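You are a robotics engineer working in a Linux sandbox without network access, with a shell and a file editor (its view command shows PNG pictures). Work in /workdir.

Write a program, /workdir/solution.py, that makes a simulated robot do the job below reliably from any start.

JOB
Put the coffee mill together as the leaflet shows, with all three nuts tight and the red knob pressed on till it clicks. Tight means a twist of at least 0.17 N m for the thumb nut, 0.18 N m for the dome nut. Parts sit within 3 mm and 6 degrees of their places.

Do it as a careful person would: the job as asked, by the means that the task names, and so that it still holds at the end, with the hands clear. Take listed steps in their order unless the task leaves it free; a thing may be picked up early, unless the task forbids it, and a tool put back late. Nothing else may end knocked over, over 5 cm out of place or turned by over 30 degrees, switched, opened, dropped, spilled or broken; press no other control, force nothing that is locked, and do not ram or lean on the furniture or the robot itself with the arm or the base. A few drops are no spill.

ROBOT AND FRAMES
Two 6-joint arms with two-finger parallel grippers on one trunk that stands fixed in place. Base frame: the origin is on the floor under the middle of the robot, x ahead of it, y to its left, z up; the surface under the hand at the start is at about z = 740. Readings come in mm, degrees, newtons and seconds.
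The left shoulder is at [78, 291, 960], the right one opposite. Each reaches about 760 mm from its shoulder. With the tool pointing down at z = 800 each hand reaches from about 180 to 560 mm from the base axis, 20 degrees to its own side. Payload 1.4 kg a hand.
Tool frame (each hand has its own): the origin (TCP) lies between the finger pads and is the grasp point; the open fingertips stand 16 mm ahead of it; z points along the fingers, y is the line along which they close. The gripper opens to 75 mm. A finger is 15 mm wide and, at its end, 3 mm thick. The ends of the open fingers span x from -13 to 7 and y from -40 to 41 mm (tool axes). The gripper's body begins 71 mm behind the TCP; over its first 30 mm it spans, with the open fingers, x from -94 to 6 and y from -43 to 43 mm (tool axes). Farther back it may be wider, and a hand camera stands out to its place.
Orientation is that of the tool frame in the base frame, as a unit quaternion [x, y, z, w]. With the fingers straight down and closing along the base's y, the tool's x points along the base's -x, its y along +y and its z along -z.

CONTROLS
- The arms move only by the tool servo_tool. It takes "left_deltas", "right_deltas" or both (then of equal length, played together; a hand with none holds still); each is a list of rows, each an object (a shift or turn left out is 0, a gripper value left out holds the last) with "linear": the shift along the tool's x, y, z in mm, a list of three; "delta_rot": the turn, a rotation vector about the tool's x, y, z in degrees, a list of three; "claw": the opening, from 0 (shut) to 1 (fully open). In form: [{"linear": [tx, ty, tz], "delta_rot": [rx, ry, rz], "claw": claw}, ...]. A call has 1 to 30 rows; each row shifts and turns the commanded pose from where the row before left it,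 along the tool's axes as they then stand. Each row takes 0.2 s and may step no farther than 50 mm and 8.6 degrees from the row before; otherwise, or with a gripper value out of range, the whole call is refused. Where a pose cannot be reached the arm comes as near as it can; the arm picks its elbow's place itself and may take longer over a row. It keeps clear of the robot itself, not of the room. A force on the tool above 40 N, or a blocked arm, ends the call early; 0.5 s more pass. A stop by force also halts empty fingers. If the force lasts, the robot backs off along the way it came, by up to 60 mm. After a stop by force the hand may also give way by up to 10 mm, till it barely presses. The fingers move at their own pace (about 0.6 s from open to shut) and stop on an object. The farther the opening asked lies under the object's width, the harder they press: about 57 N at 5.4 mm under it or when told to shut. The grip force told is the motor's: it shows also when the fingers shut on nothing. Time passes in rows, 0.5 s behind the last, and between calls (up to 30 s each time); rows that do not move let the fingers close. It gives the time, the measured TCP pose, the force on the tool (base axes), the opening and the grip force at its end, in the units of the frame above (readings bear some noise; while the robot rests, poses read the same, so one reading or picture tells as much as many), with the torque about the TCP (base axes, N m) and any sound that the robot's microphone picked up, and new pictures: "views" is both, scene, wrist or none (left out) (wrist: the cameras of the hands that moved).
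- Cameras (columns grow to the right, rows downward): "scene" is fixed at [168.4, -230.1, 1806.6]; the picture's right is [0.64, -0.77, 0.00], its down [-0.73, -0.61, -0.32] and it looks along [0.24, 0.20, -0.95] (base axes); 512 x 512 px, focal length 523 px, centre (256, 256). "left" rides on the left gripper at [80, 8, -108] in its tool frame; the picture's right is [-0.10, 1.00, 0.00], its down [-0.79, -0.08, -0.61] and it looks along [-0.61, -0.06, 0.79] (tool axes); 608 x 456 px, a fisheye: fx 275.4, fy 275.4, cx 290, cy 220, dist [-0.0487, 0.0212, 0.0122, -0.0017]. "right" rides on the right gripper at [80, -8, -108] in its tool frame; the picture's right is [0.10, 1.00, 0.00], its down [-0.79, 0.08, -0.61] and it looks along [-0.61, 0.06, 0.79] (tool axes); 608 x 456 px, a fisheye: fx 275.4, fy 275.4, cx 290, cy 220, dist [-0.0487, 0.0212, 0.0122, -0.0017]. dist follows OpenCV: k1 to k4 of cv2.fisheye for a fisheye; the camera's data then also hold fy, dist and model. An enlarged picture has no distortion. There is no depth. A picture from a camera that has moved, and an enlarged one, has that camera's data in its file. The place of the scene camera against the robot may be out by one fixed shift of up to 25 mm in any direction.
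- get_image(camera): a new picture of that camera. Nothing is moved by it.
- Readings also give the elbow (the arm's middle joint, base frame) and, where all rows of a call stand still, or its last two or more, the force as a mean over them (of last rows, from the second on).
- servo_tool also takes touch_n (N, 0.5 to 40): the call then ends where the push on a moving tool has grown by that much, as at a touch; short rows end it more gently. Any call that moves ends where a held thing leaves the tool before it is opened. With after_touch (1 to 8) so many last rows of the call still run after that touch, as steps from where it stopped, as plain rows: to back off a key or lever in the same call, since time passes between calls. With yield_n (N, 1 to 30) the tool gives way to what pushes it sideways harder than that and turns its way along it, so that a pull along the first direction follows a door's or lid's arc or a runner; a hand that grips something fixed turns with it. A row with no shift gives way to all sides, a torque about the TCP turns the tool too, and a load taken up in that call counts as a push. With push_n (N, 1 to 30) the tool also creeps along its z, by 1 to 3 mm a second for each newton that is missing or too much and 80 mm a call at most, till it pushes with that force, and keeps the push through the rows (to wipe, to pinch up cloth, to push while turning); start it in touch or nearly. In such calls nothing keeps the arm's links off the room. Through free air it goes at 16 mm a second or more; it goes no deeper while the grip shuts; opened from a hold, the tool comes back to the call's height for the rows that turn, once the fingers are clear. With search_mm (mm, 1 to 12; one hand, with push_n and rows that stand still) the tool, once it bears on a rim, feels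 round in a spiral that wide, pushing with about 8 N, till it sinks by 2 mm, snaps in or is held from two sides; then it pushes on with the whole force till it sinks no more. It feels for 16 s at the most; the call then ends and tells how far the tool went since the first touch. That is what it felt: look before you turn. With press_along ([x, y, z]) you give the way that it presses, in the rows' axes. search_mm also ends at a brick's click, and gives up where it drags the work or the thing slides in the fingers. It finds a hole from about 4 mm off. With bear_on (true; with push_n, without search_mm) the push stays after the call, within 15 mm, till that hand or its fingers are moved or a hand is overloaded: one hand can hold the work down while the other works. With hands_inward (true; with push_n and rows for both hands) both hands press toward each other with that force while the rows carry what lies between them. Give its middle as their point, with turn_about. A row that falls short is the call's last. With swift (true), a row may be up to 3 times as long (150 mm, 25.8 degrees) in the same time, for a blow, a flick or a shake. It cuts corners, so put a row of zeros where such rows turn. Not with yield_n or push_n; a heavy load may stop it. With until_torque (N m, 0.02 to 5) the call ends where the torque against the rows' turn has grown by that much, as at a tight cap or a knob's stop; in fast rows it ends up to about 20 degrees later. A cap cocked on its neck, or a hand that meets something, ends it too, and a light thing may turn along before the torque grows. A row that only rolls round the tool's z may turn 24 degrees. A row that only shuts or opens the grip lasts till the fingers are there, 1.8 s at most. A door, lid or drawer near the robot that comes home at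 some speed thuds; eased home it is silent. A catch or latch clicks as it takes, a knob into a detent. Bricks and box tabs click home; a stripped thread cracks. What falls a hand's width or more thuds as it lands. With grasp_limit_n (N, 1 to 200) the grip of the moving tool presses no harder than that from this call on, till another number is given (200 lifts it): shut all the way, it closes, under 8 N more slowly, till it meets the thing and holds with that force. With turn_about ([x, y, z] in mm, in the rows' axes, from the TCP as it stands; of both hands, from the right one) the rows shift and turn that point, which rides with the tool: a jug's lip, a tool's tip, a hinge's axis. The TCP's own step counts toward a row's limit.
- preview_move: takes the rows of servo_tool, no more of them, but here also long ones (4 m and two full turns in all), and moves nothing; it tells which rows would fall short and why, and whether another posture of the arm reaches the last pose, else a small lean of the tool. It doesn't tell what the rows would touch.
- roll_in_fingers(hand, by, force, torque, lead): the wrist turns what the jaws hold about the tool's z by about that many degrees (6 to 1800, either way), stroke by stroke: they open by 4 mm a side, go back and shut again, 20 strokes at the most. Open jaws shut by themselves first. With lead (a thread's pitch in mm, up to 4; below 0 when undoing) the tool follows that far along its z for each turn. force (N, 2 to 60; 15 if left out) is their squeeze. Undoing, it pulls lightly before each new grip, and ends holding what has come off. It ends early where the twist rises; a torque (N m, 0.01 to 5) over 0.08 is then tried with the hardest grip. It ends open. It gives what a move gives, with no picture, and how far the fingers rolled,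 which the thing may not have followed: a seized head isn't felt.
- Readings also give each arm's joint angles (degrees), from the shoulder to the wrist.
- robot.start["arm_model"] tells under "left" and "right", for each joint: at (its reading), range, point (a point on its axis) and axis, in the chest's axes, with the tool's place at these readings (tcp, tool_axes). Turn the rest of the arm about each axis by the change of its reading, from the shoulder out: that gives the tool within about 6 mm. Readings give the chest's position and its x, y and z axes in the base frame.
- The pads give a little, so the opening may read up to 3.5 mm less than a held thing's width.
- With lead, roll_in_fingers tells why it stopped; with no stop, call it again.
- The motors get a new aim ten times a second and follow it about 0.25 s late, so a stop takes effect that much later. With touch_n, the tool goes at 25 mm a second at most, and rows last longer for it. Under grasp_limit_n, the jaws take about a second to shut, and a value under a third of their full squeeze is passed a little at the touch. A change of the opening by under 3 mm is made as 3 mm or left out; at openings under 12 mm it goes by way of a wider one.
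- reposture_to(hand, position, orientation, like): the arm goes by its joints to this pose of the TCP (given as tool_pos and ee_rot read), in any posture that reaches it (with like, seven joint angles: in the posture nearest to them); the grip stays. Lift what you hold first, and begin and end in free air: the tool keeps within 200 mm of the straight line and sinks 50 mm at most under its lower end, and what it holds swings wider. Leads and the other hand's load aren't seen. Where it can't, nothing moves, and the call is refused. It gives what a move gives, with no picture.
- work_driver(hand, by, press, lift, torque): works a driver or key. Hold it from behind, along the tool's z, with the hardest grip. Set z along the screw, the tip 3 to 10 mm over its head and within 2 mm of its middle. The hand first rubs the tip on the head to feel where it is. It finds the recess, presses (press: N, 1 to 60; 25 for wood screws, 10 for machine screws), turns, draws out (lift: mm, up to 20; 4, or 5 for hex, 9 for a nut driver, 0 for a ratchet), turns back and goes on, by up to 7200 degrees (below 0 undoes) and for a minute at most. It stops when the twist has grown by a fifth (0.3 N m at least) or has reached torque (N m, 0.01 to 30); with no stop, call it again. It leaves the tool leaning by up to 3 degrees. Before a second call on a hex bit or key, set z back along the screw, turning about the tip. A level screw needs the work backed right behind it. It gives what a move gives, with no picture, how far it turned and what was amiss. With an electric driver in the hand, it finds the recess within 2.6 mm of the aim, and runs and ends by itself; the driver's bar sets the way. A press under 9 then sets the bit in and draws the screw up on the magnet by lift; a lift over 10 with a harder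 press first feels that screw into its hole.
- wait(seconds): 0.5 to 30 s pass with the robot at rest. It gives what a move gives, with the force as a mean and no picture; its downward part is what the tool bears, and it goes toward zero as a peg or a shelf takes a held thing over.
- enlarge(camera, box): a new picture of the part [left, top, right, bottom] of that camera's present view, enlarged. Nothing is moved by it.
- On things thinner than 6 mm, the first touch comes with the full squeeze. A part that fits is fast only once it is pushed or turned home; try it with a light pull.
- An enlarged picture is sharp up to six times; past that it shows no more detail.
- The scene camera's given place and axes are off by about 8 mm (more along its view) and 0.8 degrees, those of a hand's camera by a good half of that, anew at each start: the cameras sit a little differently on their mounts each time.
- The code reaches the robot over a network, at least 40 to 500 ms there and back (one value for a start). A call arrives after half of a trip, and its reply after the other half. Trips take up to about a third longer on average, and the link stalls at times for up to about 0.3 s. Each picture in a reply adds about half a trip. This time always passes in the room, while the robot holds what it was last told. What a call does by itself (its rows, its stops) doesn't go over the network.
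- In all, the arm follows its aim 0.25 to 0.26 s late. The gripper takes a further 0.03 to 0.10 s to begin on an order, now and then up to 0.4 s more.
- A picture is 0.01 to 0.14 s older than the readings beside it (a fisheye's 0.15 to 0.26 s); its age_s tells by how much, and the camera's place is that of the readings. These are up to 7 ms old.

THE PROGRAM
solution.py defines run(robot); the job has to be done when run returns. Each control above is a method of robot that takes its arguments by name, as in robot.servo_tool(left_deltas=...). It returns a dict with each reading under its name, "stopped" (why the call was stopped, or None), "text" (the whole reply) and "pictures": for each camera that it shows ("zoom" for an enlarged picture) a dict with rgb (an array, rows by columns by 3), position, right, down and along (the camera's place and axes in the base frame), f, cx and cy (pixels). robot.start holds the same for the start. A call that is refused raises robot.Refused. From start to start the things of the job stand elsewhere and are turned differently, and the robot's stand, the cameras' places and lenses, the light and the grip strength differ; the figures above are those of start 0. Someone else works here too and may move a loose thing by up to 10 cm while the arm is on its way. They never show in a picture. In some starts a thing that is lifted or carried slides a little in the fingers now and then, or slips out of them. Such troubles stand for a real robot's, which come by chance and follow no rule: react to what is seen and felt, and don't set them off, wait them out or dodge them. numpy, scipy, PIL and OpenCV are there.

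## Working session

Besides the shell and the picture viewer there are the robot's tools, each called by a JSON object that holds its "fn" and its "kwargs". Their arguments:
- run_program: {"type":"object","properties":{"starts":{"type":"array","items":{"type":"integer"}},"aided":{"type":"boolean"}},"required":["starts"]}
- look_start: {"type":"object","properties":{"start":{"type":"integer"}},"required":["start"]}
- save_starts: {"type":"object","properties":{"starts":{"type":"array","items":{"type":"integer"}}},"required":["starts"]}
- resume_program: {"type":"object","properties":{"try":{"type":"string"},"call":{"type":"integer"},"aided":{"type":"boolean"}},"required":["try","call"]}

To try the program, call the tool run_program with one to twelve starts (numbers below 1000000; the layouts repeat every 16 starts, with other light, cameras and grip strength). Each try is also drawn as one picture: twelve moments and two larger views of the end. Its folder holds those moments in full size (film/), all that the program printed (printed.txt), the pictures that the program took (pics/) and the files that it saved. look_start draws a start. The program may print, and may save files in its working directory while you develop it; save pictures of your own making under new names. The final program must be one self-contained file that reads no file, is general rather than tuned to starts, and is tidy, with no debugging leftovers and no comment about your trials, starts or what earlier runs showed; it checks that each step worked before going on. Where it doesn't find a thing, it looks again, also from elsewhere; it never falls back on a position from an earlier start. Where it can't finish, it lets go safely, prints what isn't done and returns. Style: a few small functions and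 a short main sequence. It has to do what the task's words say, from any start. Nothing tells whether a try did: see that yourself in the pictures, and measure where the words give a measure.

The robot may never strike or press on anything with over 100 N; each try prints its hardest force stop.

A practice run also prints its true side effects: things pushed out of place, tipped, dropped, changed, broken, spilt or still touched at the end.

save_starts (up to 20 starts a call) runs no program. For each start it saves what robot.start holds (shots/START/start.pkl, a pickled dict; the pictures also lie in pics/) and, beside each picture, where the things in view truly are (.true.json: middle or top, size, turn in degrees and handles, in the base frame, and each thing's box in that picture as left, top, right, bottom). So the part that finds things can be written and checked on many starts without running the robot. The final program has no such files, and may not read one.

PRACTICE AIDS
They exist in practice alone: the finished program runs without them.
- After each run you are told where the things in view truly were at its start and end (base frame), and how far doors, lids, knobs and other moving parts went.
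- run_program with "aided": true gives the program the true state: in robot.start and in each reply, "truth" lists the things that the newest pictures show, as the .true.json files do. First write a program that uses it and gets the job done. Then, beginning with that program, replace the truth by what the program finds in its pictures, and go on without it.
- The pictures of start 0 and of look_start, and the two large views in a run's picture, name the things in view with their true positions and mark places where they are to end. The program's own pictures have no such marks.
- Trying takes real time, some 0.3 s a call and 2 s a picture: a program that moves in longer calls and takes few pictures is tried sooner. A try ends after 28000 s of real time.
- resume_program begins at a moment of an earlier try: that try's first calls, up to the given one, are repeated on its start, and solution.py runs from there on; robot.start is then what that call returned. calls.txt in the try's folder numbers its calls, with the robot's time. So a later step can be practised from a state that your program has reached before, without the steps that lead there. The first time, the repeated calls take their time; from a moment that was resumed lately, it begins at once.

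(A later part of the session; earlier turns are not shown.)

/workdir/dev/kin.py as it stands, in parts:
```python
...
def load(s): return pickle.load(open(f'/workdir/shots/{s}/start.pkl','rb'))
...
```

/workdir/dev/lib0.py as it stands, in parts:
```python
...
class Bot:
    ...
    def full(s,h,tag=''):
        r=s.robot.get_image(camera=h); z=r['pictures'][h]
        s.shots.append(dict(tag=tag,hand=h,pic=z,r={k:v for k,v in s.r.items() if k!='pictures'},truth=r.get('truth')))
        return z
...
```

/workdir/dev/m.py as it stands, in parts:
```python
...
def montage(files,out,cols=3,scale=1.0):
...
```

```bash
cd /workdir; cat dev/lib0.py; cat dev/vis0.py
```

```text
import numpy as np, pickle, cv2
from scipy.spatial.transform import Rotation as Rot
np.set_printoptions(precision=2,suppress=True,linewidth=200)
SIDE={'left':1,'right':-1}
DOWN=np.diag([-1.,1,-1])
LIM=np.array([[-148,148],[-88,118],[2,175],[-88,88],[-88,88],[-118,118]],float)
def rot(v): return cv2.Rodrigues(np.radians(np.array(v,float)))[0]
def rvec(R): return np.degrees(cv2.Rodrigues(np.ascontiguousarray(R[:3,:3]))[0].ravel()) if np.trace(R[:3,:3])<2.99 else np.degrees(np.array([R[2,1]-R[1,2],R[0,2]-R[2,0],R[1,0]-R[0,1]])/2)
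def rx(a): return rot([a,0,0])
def ry(a): return rot([0,a,0])
def rz(a): return rot([0,0,a])
def frame(p=(0,0,0),R=np.eye(3)):
    T=np.eye(4); T[:3,:3]=R; T[:3,3]=p; return T
inv=np.linalg.inv
def app(T,P): return np.asarray(P,float)@T[:3,:3].T+T[:3,3]
def chain(hand,q):
    T=frame([60,300*SIDE[hand],960],rz(q[0])); out=[T]
    for p,R in (([20,0,0],ry(q[1])),([0,0,264],ry(q[2]-90)),([245,0,60],ry(q[3]-90)),([0,0,-74],rx(q[4])),([0,0,0],rz(q[5])),([-44,0,-166.3],DOWN)):
        T=T@frame(p,R); out.append(T)
    return out
def fk(hand,q): return chain(hand,q)[-1]
def jac(hand,q):
    c=chain(hand,q); J=np.zeros((6,6))
    for i,a in enumerate((2,1,1,1,0,2)):
        ax=c[i][:3,a]; J[:3,i]=np.cross(ax,c[-1][:3,3]-c[i][:3,3])*np.pi/180; J[3:,i]=ax
    return J
def ik(hand,T):
    W=app(T,[-44,0,-166.3])-[60,300*SIDE[hand],960]
    a1=np.degrees(np.arctan2(W[1],W[0]))
    R=rz(-a1)@T[:3,:3]@DOWN
    pitch,a6,a7=Rot.from_matrix(R).as_euler('YXZ',degrees=True)
    P=rz(-a1)@W-ry(pitch)@[0,0,-74]-[20,0,0]
    d=np.hypot(P[0],P[2]); L1,L2=264,np.hypot(245,60)
    c=(d*d-L1*L1-L2*L2)/(2*L1*L2)
    if abs(c)>1: return None
    e=np.arccos(c)
    a2=np.degrees(np.arctan2(P[0],P[2])-np.arctan2(L2*np.sin(e),L1+L2*np.cos(e)))
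    a4=np.degrees(e+np.arctan2(60,245))
    return np.array([a1,a2,a4,pitch+270-a2-a4-90,a6,a7])
def margin(q):
    if q is None: return -99
    return min((q-LIM[:,0]).min(),(LIM[:,1]-q).min(),q[2]-20)
def pose(r,h): return frame(r[h+'_tool_pos'],Rot.from_quat(r[h+'_ee_rot']).as_matrix())
def joints(r,h):
    j=r[h+'_joint angles']; s=SIDE[h]
    return np.array([-s*j[0],j[1],j[3],j[4],s*(j[5]-90),s*j[6]])
def tool(p,yaw,tilt): return frame(p,rz(yaw)@ry(-tilt)@DOWN)
def bearing(h,p): return np.degrees(np.arctan2(p[1]-300*SIDE[h],p[0]-60))
def project(pic,P):
    c=(np.asarray(P,float)-pic['position'])@np.array([pic['right'],pic['down'],pic['along']]).T
    if 'dist' in pic:
        r=np.hypot(c[...,0],c[...,1])+1e-9; t=np.arctan2(r,c[...,2]); k=pic['dist']
        s=t*(1+k[0]*t**2+k[1]*t**4+k[2]*t**6+k[3]*t**8)/r
    else: s=1/c[...,2]
    return c[...,:2]*s[...,None]*pic['f']+[pic['cx'],pic['cy']]
class Bot:
    def __init__(s,robot):
        s.robot=robot; s.r=robot.start; s.cmd={h:pose(s.r,h) for h in SIDE}; s.log=[]; s.pic=dict(robot.start['pictures']); s.shots=[]
    def rows(s,h,poses,claw=None,**kw):
        while poses:
            part,poses=poses[:30],poses[30:]; rows=[]
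            for T in part:
                D=inv(s.cmd[h])@T; s.cmd[h]=T
                rows.append({'linear':D[:3,3].tolist(),'delta_rot':rvec(D).tolist()})
            if claw is not None: rows[0]['claw']=claw
            s.r=s.robot.servo_tool(**{h+'_deltas':rows},**kw)
            s.log.append((h,s.cmd[h].copy(),{k:v for k,v in s.r.items() if k!='pictures'}))
            s.pic.update(s.r['pictures'])
            if s.r['stopped']: print('STOP',s.r['stopped']); break
        return s.r
    def line(s,h,T,step=30,hold=0,**kw):
        A=s.cmd[h]; v=rvec(T[:3,:3]@A[:3,:3].T); d=T[:3,3]-A[:3,3]
        n=int(max(1,np.ceil(np.linalg.norm(d)/step),np.ceil(np.linalg.norm(v)/8)))
        return s.rows(h,[frame(A[:3,3]+d*k/n,rot(v*k/n)@A[:3,:3]) for k in range(1,n+1)]+[T]*hold,**kw)
    def swing(s,h,T,hold=0,**kw):
        a,b=ik(h,s.cmd[h]),ik(h,T); assert margin(b)>0,b
        n=int(max(1,np.ceil(abs(b-a).max()/4)))
        return s.rows(h,[fk(h,a+(b-a)*k/n) for k in range(1,n+1)]+[T]*hold,**kw)
    def campic(s,h):
        p=dict(s.robot.start['pictures'][h]); M=pose(s.r,h)@inv(pose(s.robot.start,h))
        p['position']=app(M,p['position'])
        for k in('right','down','along'): p[k]=M[:3,:3]@p[k]
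        return p
    def zoom(s,h,P,half,tag=''):
        p=s.campic(h) if h!='scene' else s.robot.start['pictures'][h]
        u=project(p,P); w=half/np.linalg.norm(np.array(P)-p['position'])*p['f']
        H,W=p['rgb'].shape[:2]
        box=[int(max(0,u[0]-w)),int(max(0,u[1]-w)),int(min(W,u[0]+w)),int(min(H,u[1]+w))]
        r=s.robot.enlarge(camera=h,box=box); z=r['pictures']['zoom']
        s.shots.append(dict(tag=tag,hand=h,pic=z,r={k:v for k,v in s.r.items() if k!='pictures'},truth=r.get('truth')))
        return z
    def full(s,h,tag=''):
        r=s.robot.get_image(camera=h); z=r['pictures'][h]
        s.shots.append(dict(tag=tag,hand=h,pic=z,r={k:v for k,v in s.r.items() if k!='pictures'},truth=r.get('truth')))
        return z
    def save(s): pickle.dump(dict(log=s.log,shots=s.shots,start=s.robot.start),open('log.pkl','wb'))
def truth(robot,name): return [t for t in robot.start['truth'] if t['name']==name]
from lib0 import *
from scipy.spatial import ConvexHull
from scipy.ndimage import map_coordinates
def unit(v): return v/(np.linalg.norm(v,axis=-1,keepdims=True)+1e-12)
class Shape:
    def __init__(s,step=2.0): s.solids=[]; s.cones=[]; s.pts=np.zeros((0,3)); s.dirs=np.zeros((0,3)); s.step=step; s.tags=[]; s.ctags=[]
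    def solid(s,P):
        s.solids.append(np.unique(ConvexHull(P).equations.round(5),axis=0)); return s
    def edge(s,P,D,tag): s.pts=np.r_[s.pts,P]; s.dirs=np.r_[s.dirs,D]; s.tags+=[tag]*len(P); return s
    def line(s,*corners):
        for a,b in zip(np.array(corners[:-1],float),np.array(corners[1:],float)):
            n=int(np.linalg.norm(b-a)/s.step+0.637)+1; t=(np.arange(n)[:,None]+.5)/n
            s.edge(a+t*(b-a),np.tile(unit(b-a),(n,1)),f'L{a.round(1)}{b.round(1)}')
        return s
    def ring(s,r,z,at=(0,0),arc=(0,360)):
        n=max(8,int(r*np.radians(arc[1]-arc[0])/s.step+.637)); a=np.radians(arc[0]+(np.arange(n)+.5)/n*(arc[1]-arc[0]))
        return s.edge(np.c_[at[0]+r*np.cos(a),at[1]+r*np.sin(a),z+0*a],np.c_[-np.sin(a),np.cos(a),0*a],f'R{r:.1f},{z:.1f}')
    def rect(s,x0,x1,y0,y1,z): return s.line([x0,y0,z],[x1,y0,z],[x1,y1,z],[x0,y1,z],[x0,y0,z])
    def box(s,x0,x1,y0,y1,z0,z1,edges=True):
        s.solid([[x,y,z] for x in(x0,x1) for y in(y0,y1) for z in(z0,z1)])
        if edges:
            s.rect(x0,x1,y0,y1,z0).rect(x0,x1,y0,y1,z1)
            for x in(x0,x1):
                for y in(y0,y1): s.line([x,y,z0],[x,y,z1])
        return s
    def turned(s,*profile,at=(0,0),edges=True):
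        a=np.radians(np.arange(0,360,15))
        s.solid(np.vstack([np.c_[at[0]+r*np.cos(a),at[1]+r*np.sin(a),z+0*a] for r,z in profile]))
        if edges:
            for (r0,z0),(r1,z1) in zip(profile,profile[1:]): s.cones.append((np.r_[at,z0],np.r_[at,z1],r0,r1,s.step))
        return s
    def add(s,o,T=np.eye(4)):
        s.solids+=[e@inv(T) for e in o.solids]; s.cones+=[(app(T,a),app(T,b),*rest) for a,b,*rest in o.cones]
        s.pts=np.r_[s.pts,app(T,o.pts)]; s.dirs=np.r_[s.dirs,o.dirs@T[:3,:3].T]; s.tags+=o.tags; return s
    def outline(s,eye):
        P,D=[s.pts],[s.dirs]
        for a,b,r0,r1,step in s.cones:
            L=np.linalg.norm(b-a); w=(b-a)/L; h=(eye-a)@w; u=eye-a-h*w; rho=np.linalg.norm(u); u=u/rho
            c=np.clip((r0+(r1-r0)/L*h)/rho,-1,1); n=int(L/step+.637)+1; t=(np.arange(n)[:,None]+.5)/n
            for sg in(1,-1):
                e=c*u+sg*np.sqrt(1-c*c)*np.cross(w,u); p,q=a+r0*e,b+r1*e
                P.append(p+t*(q-p)); D.append(np.tile(unit(q-p)*(abs(c)<1),(n,1)))
        return np.vstack(P),np.vstack(D)
def hidden(P,eye,solids):
    out=np.zeros(len(P),bool)
    for e in solids:
        depth=-(P@e[:,:3].T+e[:,3])-0.06; rate=(eye-P)@e[:,:3].T; t=depth/np.where(abs(rate)<1e-9,1e-9,rate)
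        out|=np.maximum(np.where(rate<0,t,0).max(1),0)<np.where(rate>=0,t,1).min(1)
    return out
class View:
    def __init__(s,pic,C=None,blockers=()):
        s.pic=pic; s.f=pic['f']; s.c=np.array([pic['cx'],pic['cy']])-.5; s.k=pic.get('dist')
        s.C=frame(pic['position'],Rot.from_matrix(np.array([pic['right'],pic['down'],pic['along']]).T).as_matrix()) if C is None else C
        s.img=cv2.GaussianBlur(np.log(pic['rgb'].astype(np.float32)+20),(0,0),1.0); s.blockers=list(blockers); s.maps={}
    def pixel(s,c):
        if s.k is None: return c[...,:2]/np.maximum(c[...,2:],1e-3)*s.f+s.c
        r=np.linalg.norm(c[...,:2],axis=-1,keepdims=True)+1e-9; t=np.arctan2(r,c[...,2:])
        return c[...,:2]/r*t*(1+t*t*np.polyval(s.k[::-1],t*t))*s.f+s.c
    def project(s,P): return s.pixel(app(inv(s.C),P))
    def ray(s,u):
        x=(np.asarray(u,float)-s.c)/s.f
        if s.k is not None:
            d=np.linalg.norm(x,axis=-1,keepdims=True)+1e-9; t=d
            for _ in range(8): t=d/(1+t*t*np.polyval(s.k[::-1],t*t))
            return np.concatenate([x/d*np.sin(t),np.cos(t)],-1)@s.C[:3,:3].T
        return unit(np.concatenate([x,np.ones_like(x[...,:1])],-1))@s.C[:3,:3].T
    def edges(s,shape,T,others=(),index=False):
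        M=inv(s.C)@T; eye=inv(M)[:3,3]; P,D=shape.outline(eye); c=app(M,P)
        u=s.pixel(c); d=s.pixel(c+.1*D@M[:3,:3].T)-u; H,W=s.img.shape[:2]
        k=np.flatnonzero((c[:,2]>10)&(u>4).all(1)&(u<[W-5,H-5]).all(1)&(np.linalg.norm(d,axis=1)>.02*s.f/np.linalg.norm(c,axis=1)))
        k=k[~hidden(P[k],eye,shape.solids+[e@T for e in others]+[e@M for e in s.blockers])]
        n=unit(d[k])@[[0,1],[-1,0]]
        return (P[k],u[k],n,k) if index else (P[k],u[k],n)
    def probe(s,u,n,reach):
        o=np.arange(-reach-1,reach+2,dtype=float); t=n@[[0,1],[-1,0]]; prof=0
        for side in(-2,0,2):
            g=(u[:,None]+o[:,None]*n[:,None]+side*t[:,None]).astype(np.float32)
            prof=prof+cv2.remap(s.img,g[...,0],g[...,1],cv2.INTER_CUBIC,borderMode=cv2.BORDER_REPLICATE)/3
        return np.linalg.norm(prof[:,2:]-prof[:,:-2],axis=2)/2
    def match(s,u,n,width):
        reach=int(2*width)+2; g=s.probe(u,n,reach); o=np.arange(-reach+1,reach)
        a,b,c=g[:,:-2],g[:,1:-1],g[:,2:]
        k=(np.where((b>=a)&(b>c),np.minimum(b,.1)**.7*np.exp(-.5*(o/width)**2),0)).argmax(1); i=np.arange(len(u))
        a,b,c=a[i,k],b[i,k],c[i,k]; peak=(b>=a)&(b>c)
        return o[k]+np.where(peak,.5*(a-c)/np.minimum(a-2*b+c,-1e-6),0),peak*np.clip((b-.008)/.03,0,1)
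    def grain(s,scale):
        if scale not in s.maps:
            im=cv2.resize(s.img,None,fx=1/scale,fy=1/scale,interpolation=cv2.INTER_AREA)
            gx,gy=cv2.Sobel(im,-1,1,0)/8,cv2.Sobel(im,-1,0,1)/8
            xx,yy,xy=(gx*gx).sum(2),(gy*gy).sum(2),(gx*gy).sum(2)
            s.maps[scale]=cv2.GaussianBlur(np.dstack([xx-yy,2*xy])/(xx+yy+.03**2)[...,None],(0,0),.8)
        return s.maps[scale]
    def sweep(s,u,n,reach,scale):
        r=int(reach/scale)+1; G=np.pad(s.grain(scale),((r,r),(r,r),(0,0))); acc=np.zeros((2*r+1,2*r+1),np.float32)
        for (x,y),w in zip(((u+.5)/scale).astype(int),np.c_[n[:,0]**2-n[:,1]**2,2*n[:,0]*n[:,1]].astype(np.float32)):
            g=G[y:y+2*r+1,x:x+2*r+1]
            if g.shape[:2]==acc.shape: acc+=g[...,0]*w[0]+g[...,1]*w[1]
        y,x=np.unravel_index(acc.argmax(),acc.shape)
        return acc[y,x]/max(len(u),30),(np.array([x,y])-r)*scale
def twist(x): return frame(x[:3],rot(x[3:]))
def refine(views,shape,T,sigma,widths=(6,4,3,2,1.5,1.5),others=(),about=None,T0=None):
    A=np.eye(4) if about is None else frame(about); T0=T if T0 is None else T0; sigma=np.array(sigma,float)
    for width in widths:
        D=inv(T0@A)@T@A; x0=np.r_[D[:3,3],rvec(D)]; Js,es,ws=[],[],[]
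        for v in views:
            P,u,n=v.edges(shape,T,others)
            if not len(P): continue
            e,w=v.match(u,n,width)
            Js.append(np.stack([((v.project(app(T@A@twist(d*.01)@inv(A),P))-u)*n).sum(1)/.01 for d in np.eye(6)],1)); es.append(e); ws.append(w)
        if not Js: return T,0,None
        J,e,w=np.vstack(Js),np.concatenate(es),np.concatenate(ws); x=np.zeros(6)
        for _ in range(6):
            k=w/(1+((e-J@x)/(.5*width))**2)**2/(4+width**2); H=J.T@(J*k[:,None])+np.diag(1/sigma**2)
            x=np.linalg.solve(H,J.T@(k*e)-x0/sigma**2)
        T=T@A@twist(x)@inv(A)
    return T,np.mean(w*np.exp(-.5*((e-J@x)/1.5)**2)),H
def draw(v,shape,T,others=(),im=None,col=None):
    if im is None: im=(255*(v.pic['rgb'][:,:,::-1]/255.)**.7).astype(np.uint8).copy()
    P,u,n=v.edges(shape,T,others)
    if len(u):
        e,w=v.match(u,n,2)
        for p,ee,ww in zip(u,e,w): cv2.circle(im,tuple((p*16).astype(int)),12,col or((0,255,0) if abs(ee)<1.5 and ww>.3 else(255,0,255)),-1,cv2.LINE_AA,4)
    return im
```

```bash
cd /workdir; cat dev/parts0.py; cat dev/casefit.py; cat dev/armerr.py; cat dev/m.py dev/sh.py
```

```text
from dimfit import *
from m import montage
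def ring(p):
    s=Shape(1).turned((p['r'],.5),(p['r'],p['h']-.5)).ring(p['r'],p['hb']).ring(p['rt'],p['h']).ring(p['ri'],p['h'])
    for g in(1,-1): s.box(g*20,g*p['lx'],-p['lw'],p['lw'],p['l0'],p['lh'])
    return s
def bush(p): return Shape(1).turned((p['r0'],0),(p['r0'],p['z1'])).turned((p['r'],p['z1']),(p['r'],p['h'])).ring(p['r0'],p['zb']).ring(p['r'],p['z1']).ring(p['r'],p['h']).ring(p['ri'],p['h'])
def collar(p): return Shape(1).turned((p['r'],1),(p['r'],8)).ring(p['rt'],p['h']).ring(p['ri'],p['h']).ring(p['r'],p['zb'])
def thumb(p): return Shape(1).turned((p['r'],p['z1']),(p['r'],13)).ring(p['rt'],p['h']).ring(p['ri'],p['h']).ring(p['r'],p['z1']).turned((p['r0'],0),(p['r0'],p['z1'])).ring(p['r0'],p['zb'])
def lid(p): return Shape(1.5).turned((p['r'],0),(p['r'],p['z1']),(p['rb'],p['z2']),edges=False).ring(p['r'],p['zb']).ring(p['r'],p['z1']).turned((p['rb'],p['z2']),(p['rb'],p['h']-.5)).ring(p['rb'],p['h']-.5).ring(p['rb'],p['z2']).ring(p['ri'],p['h'])
def hopper(p):
    s=Shape(2).turned((p['r0'],0),(p['r0'],p['z1'])).turned((p['r0'],p['z1']),(p['r'],p['z2']),(p['r'],42)).ring(p['r0'],p['zb']).ring(p['r'],p['h']).ring(p['ri'],p['h']).ring(p['b'],p['bz']).ring(p['bi'],p['bz'])
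    for g in(1,-1):
        s.box(g*23,g*60,-p['w'],p['w'],0,p['t'],False).turned((p['er'],0),(p['er'],p['t']),at=(g*p['e'],0),edges=False).ring(p['eh'],p['t'],(g*p['e'],0))
        for z in(p['zb'],p['t']):
            s.ring(p['er'],z,(g*p['e'],0),(90-90*g-125,90-90*g+125))
            for k in(1,-1): s.line([g*24,k*p['w'],z],[g*58,k*p['w'],z])
    return s
def crank(p):
    s=Shape(1.5).turned((p['r'],0),(p['r'],p['h'])).ring(p['r'],p['zb']).ring(p['r'],p['h']).rect(-p['q'],p['q'],-p['q'],p['q'],p['h'])
    a=(p['L'],0); s.turned((p['r2'],0),(p['r2'],p['h2']),at=a).ring(p['r2'],p['zb'],a).ring(p['r2'],p['h2'],a).turned((p['pr'],p['h2']),(p['pr'],24),at=a).ring(p['pt'],p['ph'],a)
    s.box(8,74,-p['w'],p['w'],0,p['ah'],False)
    for z in(p['zb'],p['ah']):
        for k in(1,-1): s.line([10,k*p['w'],z],[72,k*p['w'],z])
    return s
def knob(p):
    s=Shape(1).turned((p['r0'],0),(p['r1'],p['z1'])).ring(p['r0'],p['zb']).ring(p['r1'],p['z1']).ring(p['ri'],0)
    return s.turned((p['r1'],p['z1']),(p['r2'],p['z2']),(p['r3'],p['z3']),(p['r4'],p['z4']),(p['r5'],p['z5'])).ring(p['r3'],p['z3'])
def spindle(p):
    s=Shape(1.5).turned((p['r0'],p['z0']),(p['r1'],p['z1']),(p['r2'],p['z2'])).ring(p['r0'],p['z0']).ring(p['r2'],p['z2']).turned((p['r'],p['z2']),(p['r'],p['z3'])).ring(p['r'],p['z3'])
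    return s.box(-p['q'],p['q'],-p['q'],p['q'],p['z3'],p['z4']).turned((p['rt'],p['z4']),(p['rt'],111.5),(2,p['h'])).ring(2,p['h'])
def drawer(p):
    s=Shape(3).box(-p['fw'],p['fw'],-p['ft'],0,0,p['fh']).box(-p['w'],p['w'],0,p['L']-3,0,p['h'],False)
    for z in(p['zb'],p['h']): s.line([-p['w'],0,z],[-p['w'],p['L']-6,z]).line([p['w'],0,z],[p['w'],p['L']-6,z]).line([-38,p['L'],z],[38,p['L'],z])
    s.line([-p['wi'],0,p['h']],[-p['wi'],p['Li'],p['h']],[p['wi'],p['Li'],p['h']],[p['wi'],0,p['h']])
    k=Shape(1.5).turned((p['k0'],0),(p['k0'],p['k1'])).turned((p['kr'],p['k2']),(p['kr'],p['k3']-1)).ring(p['kr'],p['k2']).ring(p['kr']-1,p['k3'])
    return s.add(k,frame([0,-p['ft'],p['kz']],rx(90)))
D={'ring burr':(ring,dict(r=20.5,h=22,hb=.3,rt=20.3,ri=17.5,lx=26,lw=4.5,l0=0,lh=9),['h','r'],(0,0,0)),
'bearing bush':(bush,dict(r0=7.2,z1=8,r=10,h=27,zb=0,ri=5.3),['h','r'],(0,0,0)),
'notched collar':(collar,dict(r=16.4,rt=15.5,h=9,ri=5.4,zb=.7),['h','r'],(0,0,0)),
'thumb nut':(thumb,dict(r=12,z1=4,rt=11.2,h=14,ri=2.7,r0=7,zb=0),['h','r'],(0,0,0)),
'hopper lid':(lid,dict(r=33,z1=1.5,rb=14.5,z2=6,zb=0,h=14,ri=10.7),['h','r'],(0,0,0)),
'copper hopper':(hopper,dict(r0=24,z1=17,r=32,z2=36,zb=0,h=46,ri=29.5,b=10.5,bz=43,bi=7.5,w=9,t=3,er=12,e=67,eh=3.5),['h','e'],(0,0,0)),
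'mill crank':(crank,dict(r=10.5,h=11,zb=0,q=3.7,L=82,r2=10,h2=8,pr=3,pt=2,ph=26,w=6,ah=7),['L','zb'],(-41,0,0)),
'crank knob':(knob,dict(r0=10,r1=10,z1=18,zb=0,ri=3,r2=13,z2=22,r3=14,z3=28,r4=11,z4=33,r5=5,z5=36),['zb','r3'],(0,0,0)),
'burr spindle':(spindle,dict(r0=15.3,z0=10,r1=14.5,z1=14,r2=7.5,z2=33.5,r=5,z3=93,q=3.5,z4=104,rt=3,h=113),['h','r'],(0,0,0)),
'grounds drawer':(drawer,dict(fw=48,ft=7,fh=46,w=43,L=105,h=41,zb=0,wi=38,Li=100,k0=5,k1=8,kr=9.5,k2=10,k3=20,kz=23),['fw','fh'],(0,-39,0))}
def lock(v,S,T,sig,reach,rolls=(0,),depths=(0,)):
    best=(-9,); c=app(T,S.pts.mean(0)); ax=unit(c-v.C[:3,3]); dist=np.linalg.norm(c-v.C[:3,3])
    for roll in rolls:
      for dz in depths:
        M=frame(c+ax*dz)@frame(R=rot(ax*roll))@frame(-c)@T
        P,u,n=v.edges(S,M)
        if len(P)<10: continue
        sc,d=v.sweep(u,n,v.f*reach/dist,3)
        if sc>best[0]: best=(sc,frame((v.ray(v.project(c)+d)-ax)*dist)@M)
    if len(best)<2: return T,0
    return refine([v],S,best[1],sig,(8,6,4,3,2,2),about=S.pts.mean(0))[:2]
if __name__=='__main__':
  ims=[]
  for name,(build,p,fixed,off) in D.items():
    S=build(p); items=[]
    for run in('004_start0','005_start12','005_start2','005_start9'):
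        L=pickle.load(open(f'../runs/{run}/log.pkl','rb'))
        for sh in L['shots']:
            if not sh['tag'].startswith(name): continue
            t=sh.get('t') or [t for t in L['start']['truth'] if t['name']==name][0]
            T=frame([*t['centre'][:2],740],rz(t['yaw']))@frame(off); v=View(sh['pic']); sig=(10,10,10,2,2,2) if sh['hand']!='scene' else (8,8,8,.6,.6,.6)
            if name=='crank knob':
                T,q=max((lock(v,S,frame(t['centre'],rz(a)@ry(78))@frame([0,0,-18]),(10,10,10,3,3,3),30,depths=(-10,0,10) if sh['hand']!='scene' else(0,)) for a in range(0,360,15)),key=lambda a:a[1])
            else: T,q=lock(v,S,T,sig,30,(-3,0,3),(-10,-5,0,5,10) if sh['hand']!='scene' else(0,))
            if q>.4: items.append([v,T,np.array(sig)*.3])
    print(name,len(items),end=': '); p=dimfit(build,p,fixed,items,widths=(5,4,3,3,2,2,1.5,1.5),psig=.7)
    for v,T,_ in (items[0],items[1 if name in('burr spindle',) else -1]):
        im=draw(v,build(p),T); u=v.edges(build(p),T)[1]; c=(u.min(0)+u.max(0))/2; w=(u.max(0)-u.min(0)).max()*1.15
        ims.append(cv2.resize(cv2.getRectSubPix(im,(int(w),int(w)),tuple(c)),(380,380),interpolation=cv2.INTER_AREA))
  montage(ims,'m.png',5,1)
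from vis0 import *
from m import montage
import time
def case(p):
    s=Shape(4)
    s.box(-70,70,-70,70,0,p['pl'],False).rect(-69.5,69.5,-69.5,69.5,p['pl']-.5).box(-p['b'],p['b'],-p['b'],p['b'],p['pl'],p['u']).box(-p['t'],p['t'],-p['t'],p['t'],p['u'],100)
    s.line([-p['ow'],-p['b'],p['pl']],[-p['ow'],-p['b'],p['oh']],[p['ow'],-p['b'],p['oh']],[p['ow'],-p['b'],p['pl']])
    s.step=2; s.ring(p['d'],100).ring(p['pk'],100,arc=(18,162)).ring(p['pk'],100,arc=(198,342))
    for g in(1,-1):
        s.line([g*22,-p['sw'],100],[g*p['sl'],-p['sw'],100],[g*p['sl'],p['sw'],100],[g*22,p['sw'],100])
        s.turned((2.5,100),(2.5,111),at=(g*p['st'],g*p['st']))
    return s
P0=dict(pl=10,b=62,u=88,t=66,ow=44,oh=53,d=39,pk=21.8,sw=5,sl=26.5,st=48)
def find(v,S,T):
    best=(-1,)
    c=app(T,[0,0,70]); ax=unit(c-v.C[:3,3])
    for roll in(-4,-2,0,2,4):
        M=frame(c)@frame(R=rot(ax*roll))@frame(-c)@T
        P,u,n=v.edges(S,M); sc,d=v.sweep(u,n,v.f*.16,4)
        if sc>best[0]:
            r=v.ray(v.project(c)+d); w=np.cross(ax,r); R=rot(unit(w)*np.degrees(np.arcsin(np.linalg.norm(w))))
            best=(sc,frame(v.C[:3,3])@frame(R=R)@frame(-v.C[:3,3])@M)
    return best
if __name__=='__main__':
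  S=case(P0); out={}; ims=[]
  for s in (0,1,8):
    L=pickle.load(open(f'../runs/006_start{s}/log.pkl','rb')); t=[t for t in L['start']['truth'] if t['name']=='mill case'][0]
    T=frame([*t['centre'][:2],740],rz(t['yaw'])); out[s]=[]; t0=time.time()
    for i,sh in enumerate(L['shots']):
        v=View(sh['pic']); sc,M=find(v,S,T); M,q,H=refine([v],S,M,[20,20,20,5,5,5],(10,8,6,4,3,2,2,1.5,1.5),about=(0,0,70))
        out[s].append((M,q,T))
        if i%11==0: ims.append(draw(v,S,M))
    print(s,np.array([o[1] for o in out[s]]),time.time()-t0)
  pickle.dump(out,open('casefits.pkl','wb')); montage(ims[:6],'m.png',3,1)
from vis0 import *
from scipy.optimize import least_squares
F=pickle.load(open('casefits2.pkl','rb'))
def grav(h,q):
    c=chain(h,q); m=[(1,[0,0,132],1.2),(2,[120,0,50],1.0),(3,[20,0,-40],.45),(4,[0,0,-10],.4),(5,[0,0,-70],.7)]
    out=np.zeros(6)
    for i,a in enumerate((2,1,1,1,0,2)):
        for k,p,w in m:
            if k>=i: out[i]+=np.cross(app(c[k],p)-c[i][:3,3],[0,0,-9.81e-3*w])@c[i][:3,a]
    return out
def data(s,h):
    L=pickle.load(open(f'../runs/006_start{s}/log.pkl','rb')); D=[]
    cmds={r['clock']:(c,i) for i,(hh,c,r) in enumerate(L['log'])}
    for sh,(M,qual,T) in zip(L['shots'],F[s]):
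        if sh['hand']!=h or qual<.7: continue
        Tt=pose(sh['r'],h); v=View(sh['pic']); q=ik(h,Tt); c,i=cmds[sh['r']['clock']]
        D.append(dict(q=q,X=inv(Tt)@v.C,cam_case=inv(v.C)@M,T=T,g=grav(h,q),sg=np.tanh((ik(h,c)-q)/.3),dq=q-ik(h,L['log'][i-1][1]) if L['log'][i-1][0]==h else q*0))
    return D
def model(h,d,x,use):
    q=d['q']+x[:6]
    if 'g' in use: q=q+x[18:24]*d['g']
    if 'b' in use: q=q+x[24:30]*d['sg']
    if 's' in use: q=q+x[30:36]*(d['q']-[0,20,90,60,0,0])/50
    return fk(h,q)@d['X']@twist(x[6:12])
if __name__=='__main__':
  for s in F:
    for h in SIDE:
        D=data(s,h); print(s,h,len(D))
        for use in ('none','','g','gb','gbs'):
            def f(x,prior=True):
                o=[]
                for d in D:
                    E=inv(d['T']@twist(x[12:18])@frame([0,0,70]))@model(h,d,x,use)@d['cam_case']@frame([0,0,70]); o.append(np.r_[E[:3,3],rvec(E)*3])
                o=np.array(o)
                return np.r_[o.ravel(),x[:6]/5,x[6:12]/[5,5,5,1,1,1],x[12:18]/[.4,.4,.1,.02,.02,.4],x[18:]/2] if prior else o
            x=np.zeros(36) if use=='none' else least_squares(f,np.zeros(36),loss='soft_l1').x
            o=f(x,False); print('  %4s'%use,'rms',np.sqrt((o**2).mean(0))/[1,1,1,3,3,3], *(() if use not in('gb',) else ('\n      off',x[:6],'cam',x[6:12],'\n      g',x[18:24],'b',x[24:30])))
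import sys, cv2, numpy as np
def montage(files,out,cols=3,scale=1.0):
    ims=[cv2.imread(f) if isinstance(f,str) else f for f in files]
    h=max(i.shape[0] for i in ims); w=max(i.shape[1] for i in ims)
    rows=(len(ims)+cols-1)//cols
    can=np.zeros((rows*h,cols*w,3),np.uint8)
    for k,i in enumerate(ims):
        i=i.copy()
        if isinstance(files[k],str): cv2.putText(i,files[k].split('/')[-1][:-4],(5,20),0,0.7,(0,255,255),2)
        can[(k//cols)*h:(k//cols)*h+i.shape[0],(k%cols)*w:(k%cols)*w+i.shape[1]]=i
    if scale!=1: can=cv2.resize(can,None,fx=scale,fy=scale,interpolation=cv2.INTER_AREA)
    cv2.imwrite(out,can)
if __name__=='__main__':
    montage(sys.argv[3:],'/workdir/dev/m.png',int(sys.argv[1]),float(sys.argv[2]))
import sys,pickle,cv2,numpy as np
from m import montage
L=pickle.load(open(sys.argv[1]+'/log.pkl','rb'))
if len(sys.argv)==2:
    for i,s in enumerate(L['shots']): print(i,s['tag'],round(s['pic']['f']),end='; ')
else:
    ims=[]
    for i in map(int,sys.argv[4:]):
        s=L['shots'][i]; im=s['pic']['rgb'][::-1,::-1,::-1].copy() if s['hand']!='scene' else s['pic']['rgb'][:,:,::-1].copy()
        im=(255*(im/255.)**0.75).astype(np.uint8)
        cv2.putText(im,f"{i} {s['tag']}",(5,20),0,0.7,(0,255,255),2); ims.append(im)
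    montage(ims,'/workdir/dev/m.png',int(sys.argv[2]),float(sys.argv[3]))
```

View /workdir/dev/leaf.png

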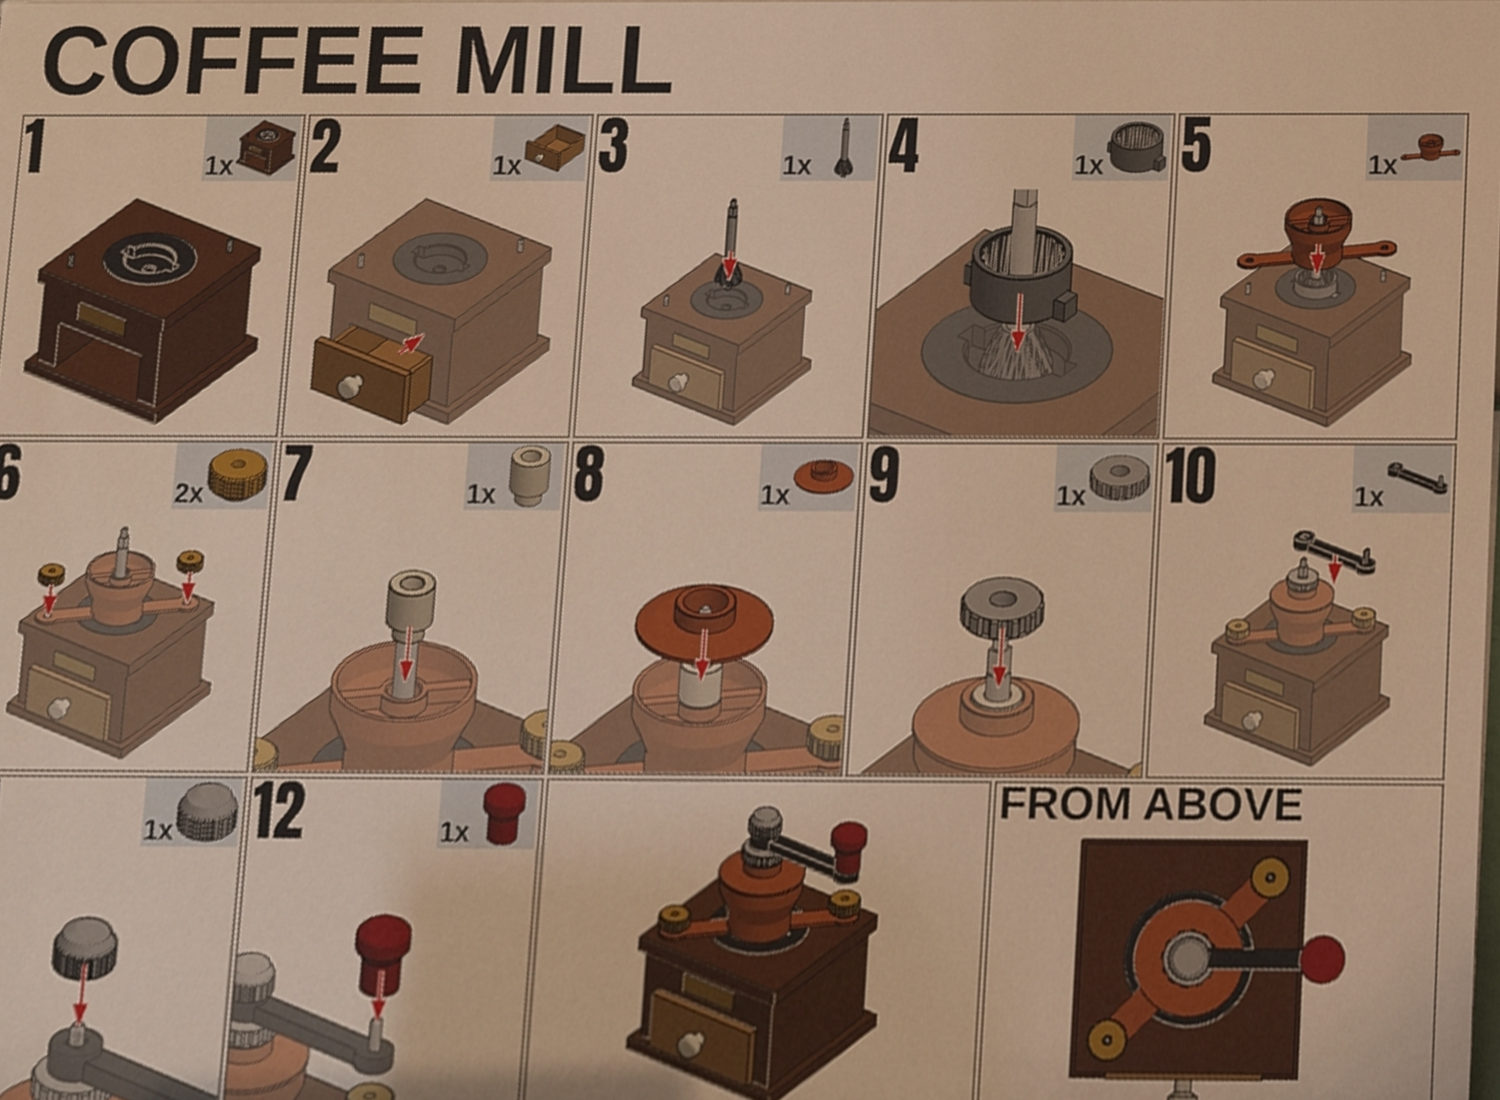

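View /workdir/start0/pics/000_scene.png

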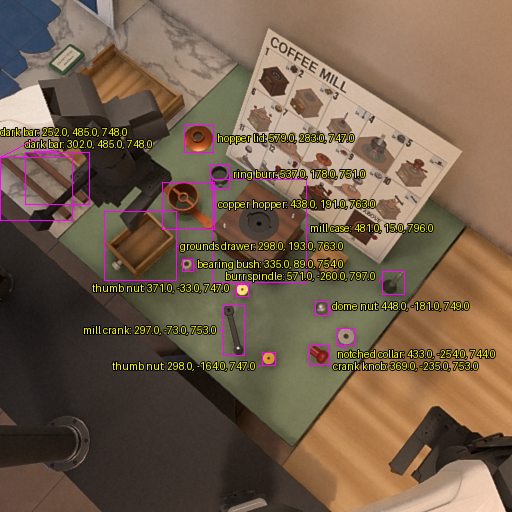

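```bash
cd /workdir; ls runs runs/007_start2 shots/0 shots/0/pics; cat shots/0/pics/*scene*.true.json | head -c 5000; cat runs/007_start2/calls.txt | head -20
```

```text
runs:
001_start0
003_start0
004_start0
005_start12
005_start2
005_start9
006_start0
006_start1
006_start8
007_start2

runs/007_start2:
calls.txt
film
film.png
log.pkl
pics
printed.txt
solution.py

shots/0:
pics
start.pkl

shots/0/pics:
000_left.json
000_left.png
000_left.true.json
000_right.json
000_right.png
000_right.true.json
000_scene.json
000_scene.png
000_scene.true.json
{"time_s": 0.0, "things": [{"name": "mill case", "centre": [481.0, 15.0, 796.0], "size": [140.0, 140.0, 112.0], "yaw": -86.0, "tilt": 0, "foot_top_z": [740.0, 852.0], "box": [212, 179, 306, 282]}, {"name": "grounds drawer", "centre": [298.0, 193.0, 763.0], "size": [96.0, 132.0, 46.0], "yaw": -95.0, "tilt": 0, "foot_top_z": [740.0, 786.0], "box": [104, 211, 176, 280]}, {"name": "burr spindle", "centre": [571.0, -260.0, 797.0], "size": [31.0, 31.0, 113.0], "yaw": 163.0, "tilt": 0, "foot_top_z": [740.0, 853.0], "box": [382, 271, 404, 294]}, {"name": "ring burr", "centre": [537.0, 178.0, 751.0], "size": [52.0, 41.0, 22.0], "yaw": 45.0, "tilt": 0, "foot_top_z": [740.0, 762.0], "box": [210, 164, 229, 188]}, {"name": "copper hopper", "centre": [438.0, 191.0, 763.0], "size": [158.0, 64.0, 46.0], "yaw": -91.0, "tilt": 0, "foot_top_z": [740.0, 786.0], "box": [162, 182, 214, 229]}, {"name": "bearing bush", "centre": [335.0, 89.0, 754.0], "size": [20.0, 20.0, 27.0], "yaw": 27.0, "tilt": 0, "foot_top_z": [740.0, 767.0], "box": [182, 259, 193, 271]}, {"name": "hopper lid", "centre": [579.0, 283.0, 747.0], "size": [66.0, 66.0, 14.0], "yaw": -160.0, "tilt": 0, "foot_top_z": [740.0, 754.0], "box": [184, 125, 213, 152]}, {"name": "notched collar",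 "centre": [433.0, -254.0, 744.0], "size": [33.0, 33.0, 9.0], "yaw": 5.0, "tilt": 0, "foot_top_z": [740.0, 749.0], "box": [337, 328, 354, 345]}, {"name": "mill crank", "centre": [297.0, -73.0, 753.0], "size": [103.0, 21.0, 26.0], "yaw": -125.0, "tilt": 0, "foot_top_z": [740.0, 766.0], "box": [223, 305, 244, 355]}, {"name": "thumb nut", "centre": [298.0, -164.0, 747.0], "size": [24.0, 24.0, 14.0], "yaw": -45.0, "tilt": 0, "foot_top_z": [740.0, 754.0], "box": [262, 352, 275, 365]}, {"name": "thumb nut", "centre": [371.0, -33.0, 747.0], "size": [24.0, 24.0, 14.0], "yaw": 15.0, "tilt": 0, "foot_top_z": [740.0, 754.0], "box": [236, 284, 248, 296]}, {"name": "dome nut", "centre": [448.0, -181.0, 749.0], "size": [25.0, 25.0, 18.0], "yaw": -124.0, "tilt": 0, "foot_top_z": [740.0, 757.0], "box": [315, 301, 328, 315]}, {"name": "crank knob", "centre": [369.0, -235.0, 753.0], "size": [28.0, 28.0, 36.0], "yaw": 91.0, "tilt": 78, "foot_top_z": [735.0, 770.0], "box": [309, 345, 329, 364]}, {"name": "seal stand", "centre": [379.0, -760.0, 749.0], "size": [56.0, 56.0, 18.0], "yaw": 90.0, "tilt": 0, "foot_top_z": [740.0, 758.0]}, {"name": "dark bar", "centre": [302.0, 485.0, 748.0], "size": [244.0, 16.0, 16.0], "yaw": -90.0, "tilt": 0, "foot_top_z": [740.0, 756.0], "box": [25, 152, 89, 204]}, {"name": "dark bar", "centre": [252.0, 485.0, 748.0], "size": [244.0, 16.0, 16.0], "yaw": -90.0, "tilt": 0, "foot_top_z": [740.0, 756.0], "box": [0, 157, 72, 220]}]}1 5.0 s servo_tool
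2 8.0 s servo_tool
3 8.4 s enlarge
4 9.0 s enlarge
5 15.1 s servo_tool
6 15.6 s enlarge
7 16.1 s enlarge
8 18.9 s servo_tool
9 19.3 s enlarge
10 19.9 s enlarge
11 24.2 s servo_tool
12 27.0 s servo_tool
13 27.4 s enlarge
14 29.7 s servo_tool
15 30.1 s enlarge
16 32.5 s servo_tool
17 32.9 s enlarge
18 35.0 s servo_tool
19 35.4 s enlarge
20 37.8 s servo_tool
```

```bash
cd /workdir/dev; cat > lay.py <<'E'
import json,glob,cv2,numpy as np
from m import montage
def things(s):
    d={}
    for f in glob.glob(f'/workdir/shots/{s}/pics/*.true.json'):
        for t in json.load(open(f))['things']: d[(t['name'],tuple(t['centre']))]=t
    return list(d.values())
if __name__=='__main__':
  ims=[]
  for s in range(16):
    k=.5; im=np.full((330,480,3),255,np.uint8)
    P=lambda x,y:(int(240-y*k),int(390-x*k))
    for y in(300,-300):
        for r in(410,465,600): cv2.circle(im,P(60,y),int(r*k),(225,225,225),1)
    names=set()
    for t in things(s):
        c=np.array(t['centre'][:2]); a=np.radians(t['yaw']); R=np.array([[np.cos(a),-np.sin(a)],[np.sin(a),np.cos(a)]]); w,h=np.array(t['size'][:2])/2
        q=np.array([P(*(c+R@[i*w,j*h])) for i,j in((1,1),(1,-1),(-1,-1),(-1,1))])
        cv2.polylines(im,[q],True,(0,0,0),1)
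        if t['name'] in('mill case','grounds drawer'): cv2.arrowedLine(im,P(*c),P(*(c+R@[0,-h-(130 if 'case' in t['name'] else 0)])),(0,0,255),1,tipLength=.1)
        cv2.putText(im,t['name'].split()[-1][:4] if 'nut' not in t['name'] and t['name']!='ring burr' else t['name'][:4],P(*c),0,.35,(200,0,0),1); names.add(t['name'])
    cv2.putText(im,str(s),(5,20),0,.7,(0,0,255),2); cv2.rectangle(im,(0,0),(479,329),(0,0,0)); ims.append(im)
    print(s,len(names),[n for n in names if n not in('mill case','grounds drawer','burr spindle','ring burr','copper hopper','bearing bush','hopper lid','notched collar','mill crank','thumb nut','dome nut','crank knob')])
  montage(ims,'m.png',4,1)
E
python lay.py
```

```text
0 14 ['seal stand', 'dark bar']
1 14 ['dark bar', 'spindle rest']
2 15 ['dark bar', 'coffee mill leaflet', 'spindle rest']
3 14 ['dark bar', 'spindle rest']
4 15 ['dark bar', 'coffee mill leaflet', 'spindle rest']
5 15 ['dark bar', 'coffee mill leaflet', 'spindle rest']
6 13 ['spindle rest']
7 15 ['linen tray', 'coffee mill leaflet', 'spindle rest']
8 14 ['dark bar', 'spindle rest']
9 14 ['seal stand', 'dark bar']
10 14 ['dark bar', 'spindle rest']
11 14 ['coffee mill leaflet', 'spindle rest']
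12 14 ['dark bar', 'spindle rest']
13 15 ['seal stand', 'scrap tray', 'spindle rest']
14 15 ['seal stand', 'coffee mill leaflet', 'spindle rest']
15 14 ['dark bar', 'spindle rest']
```

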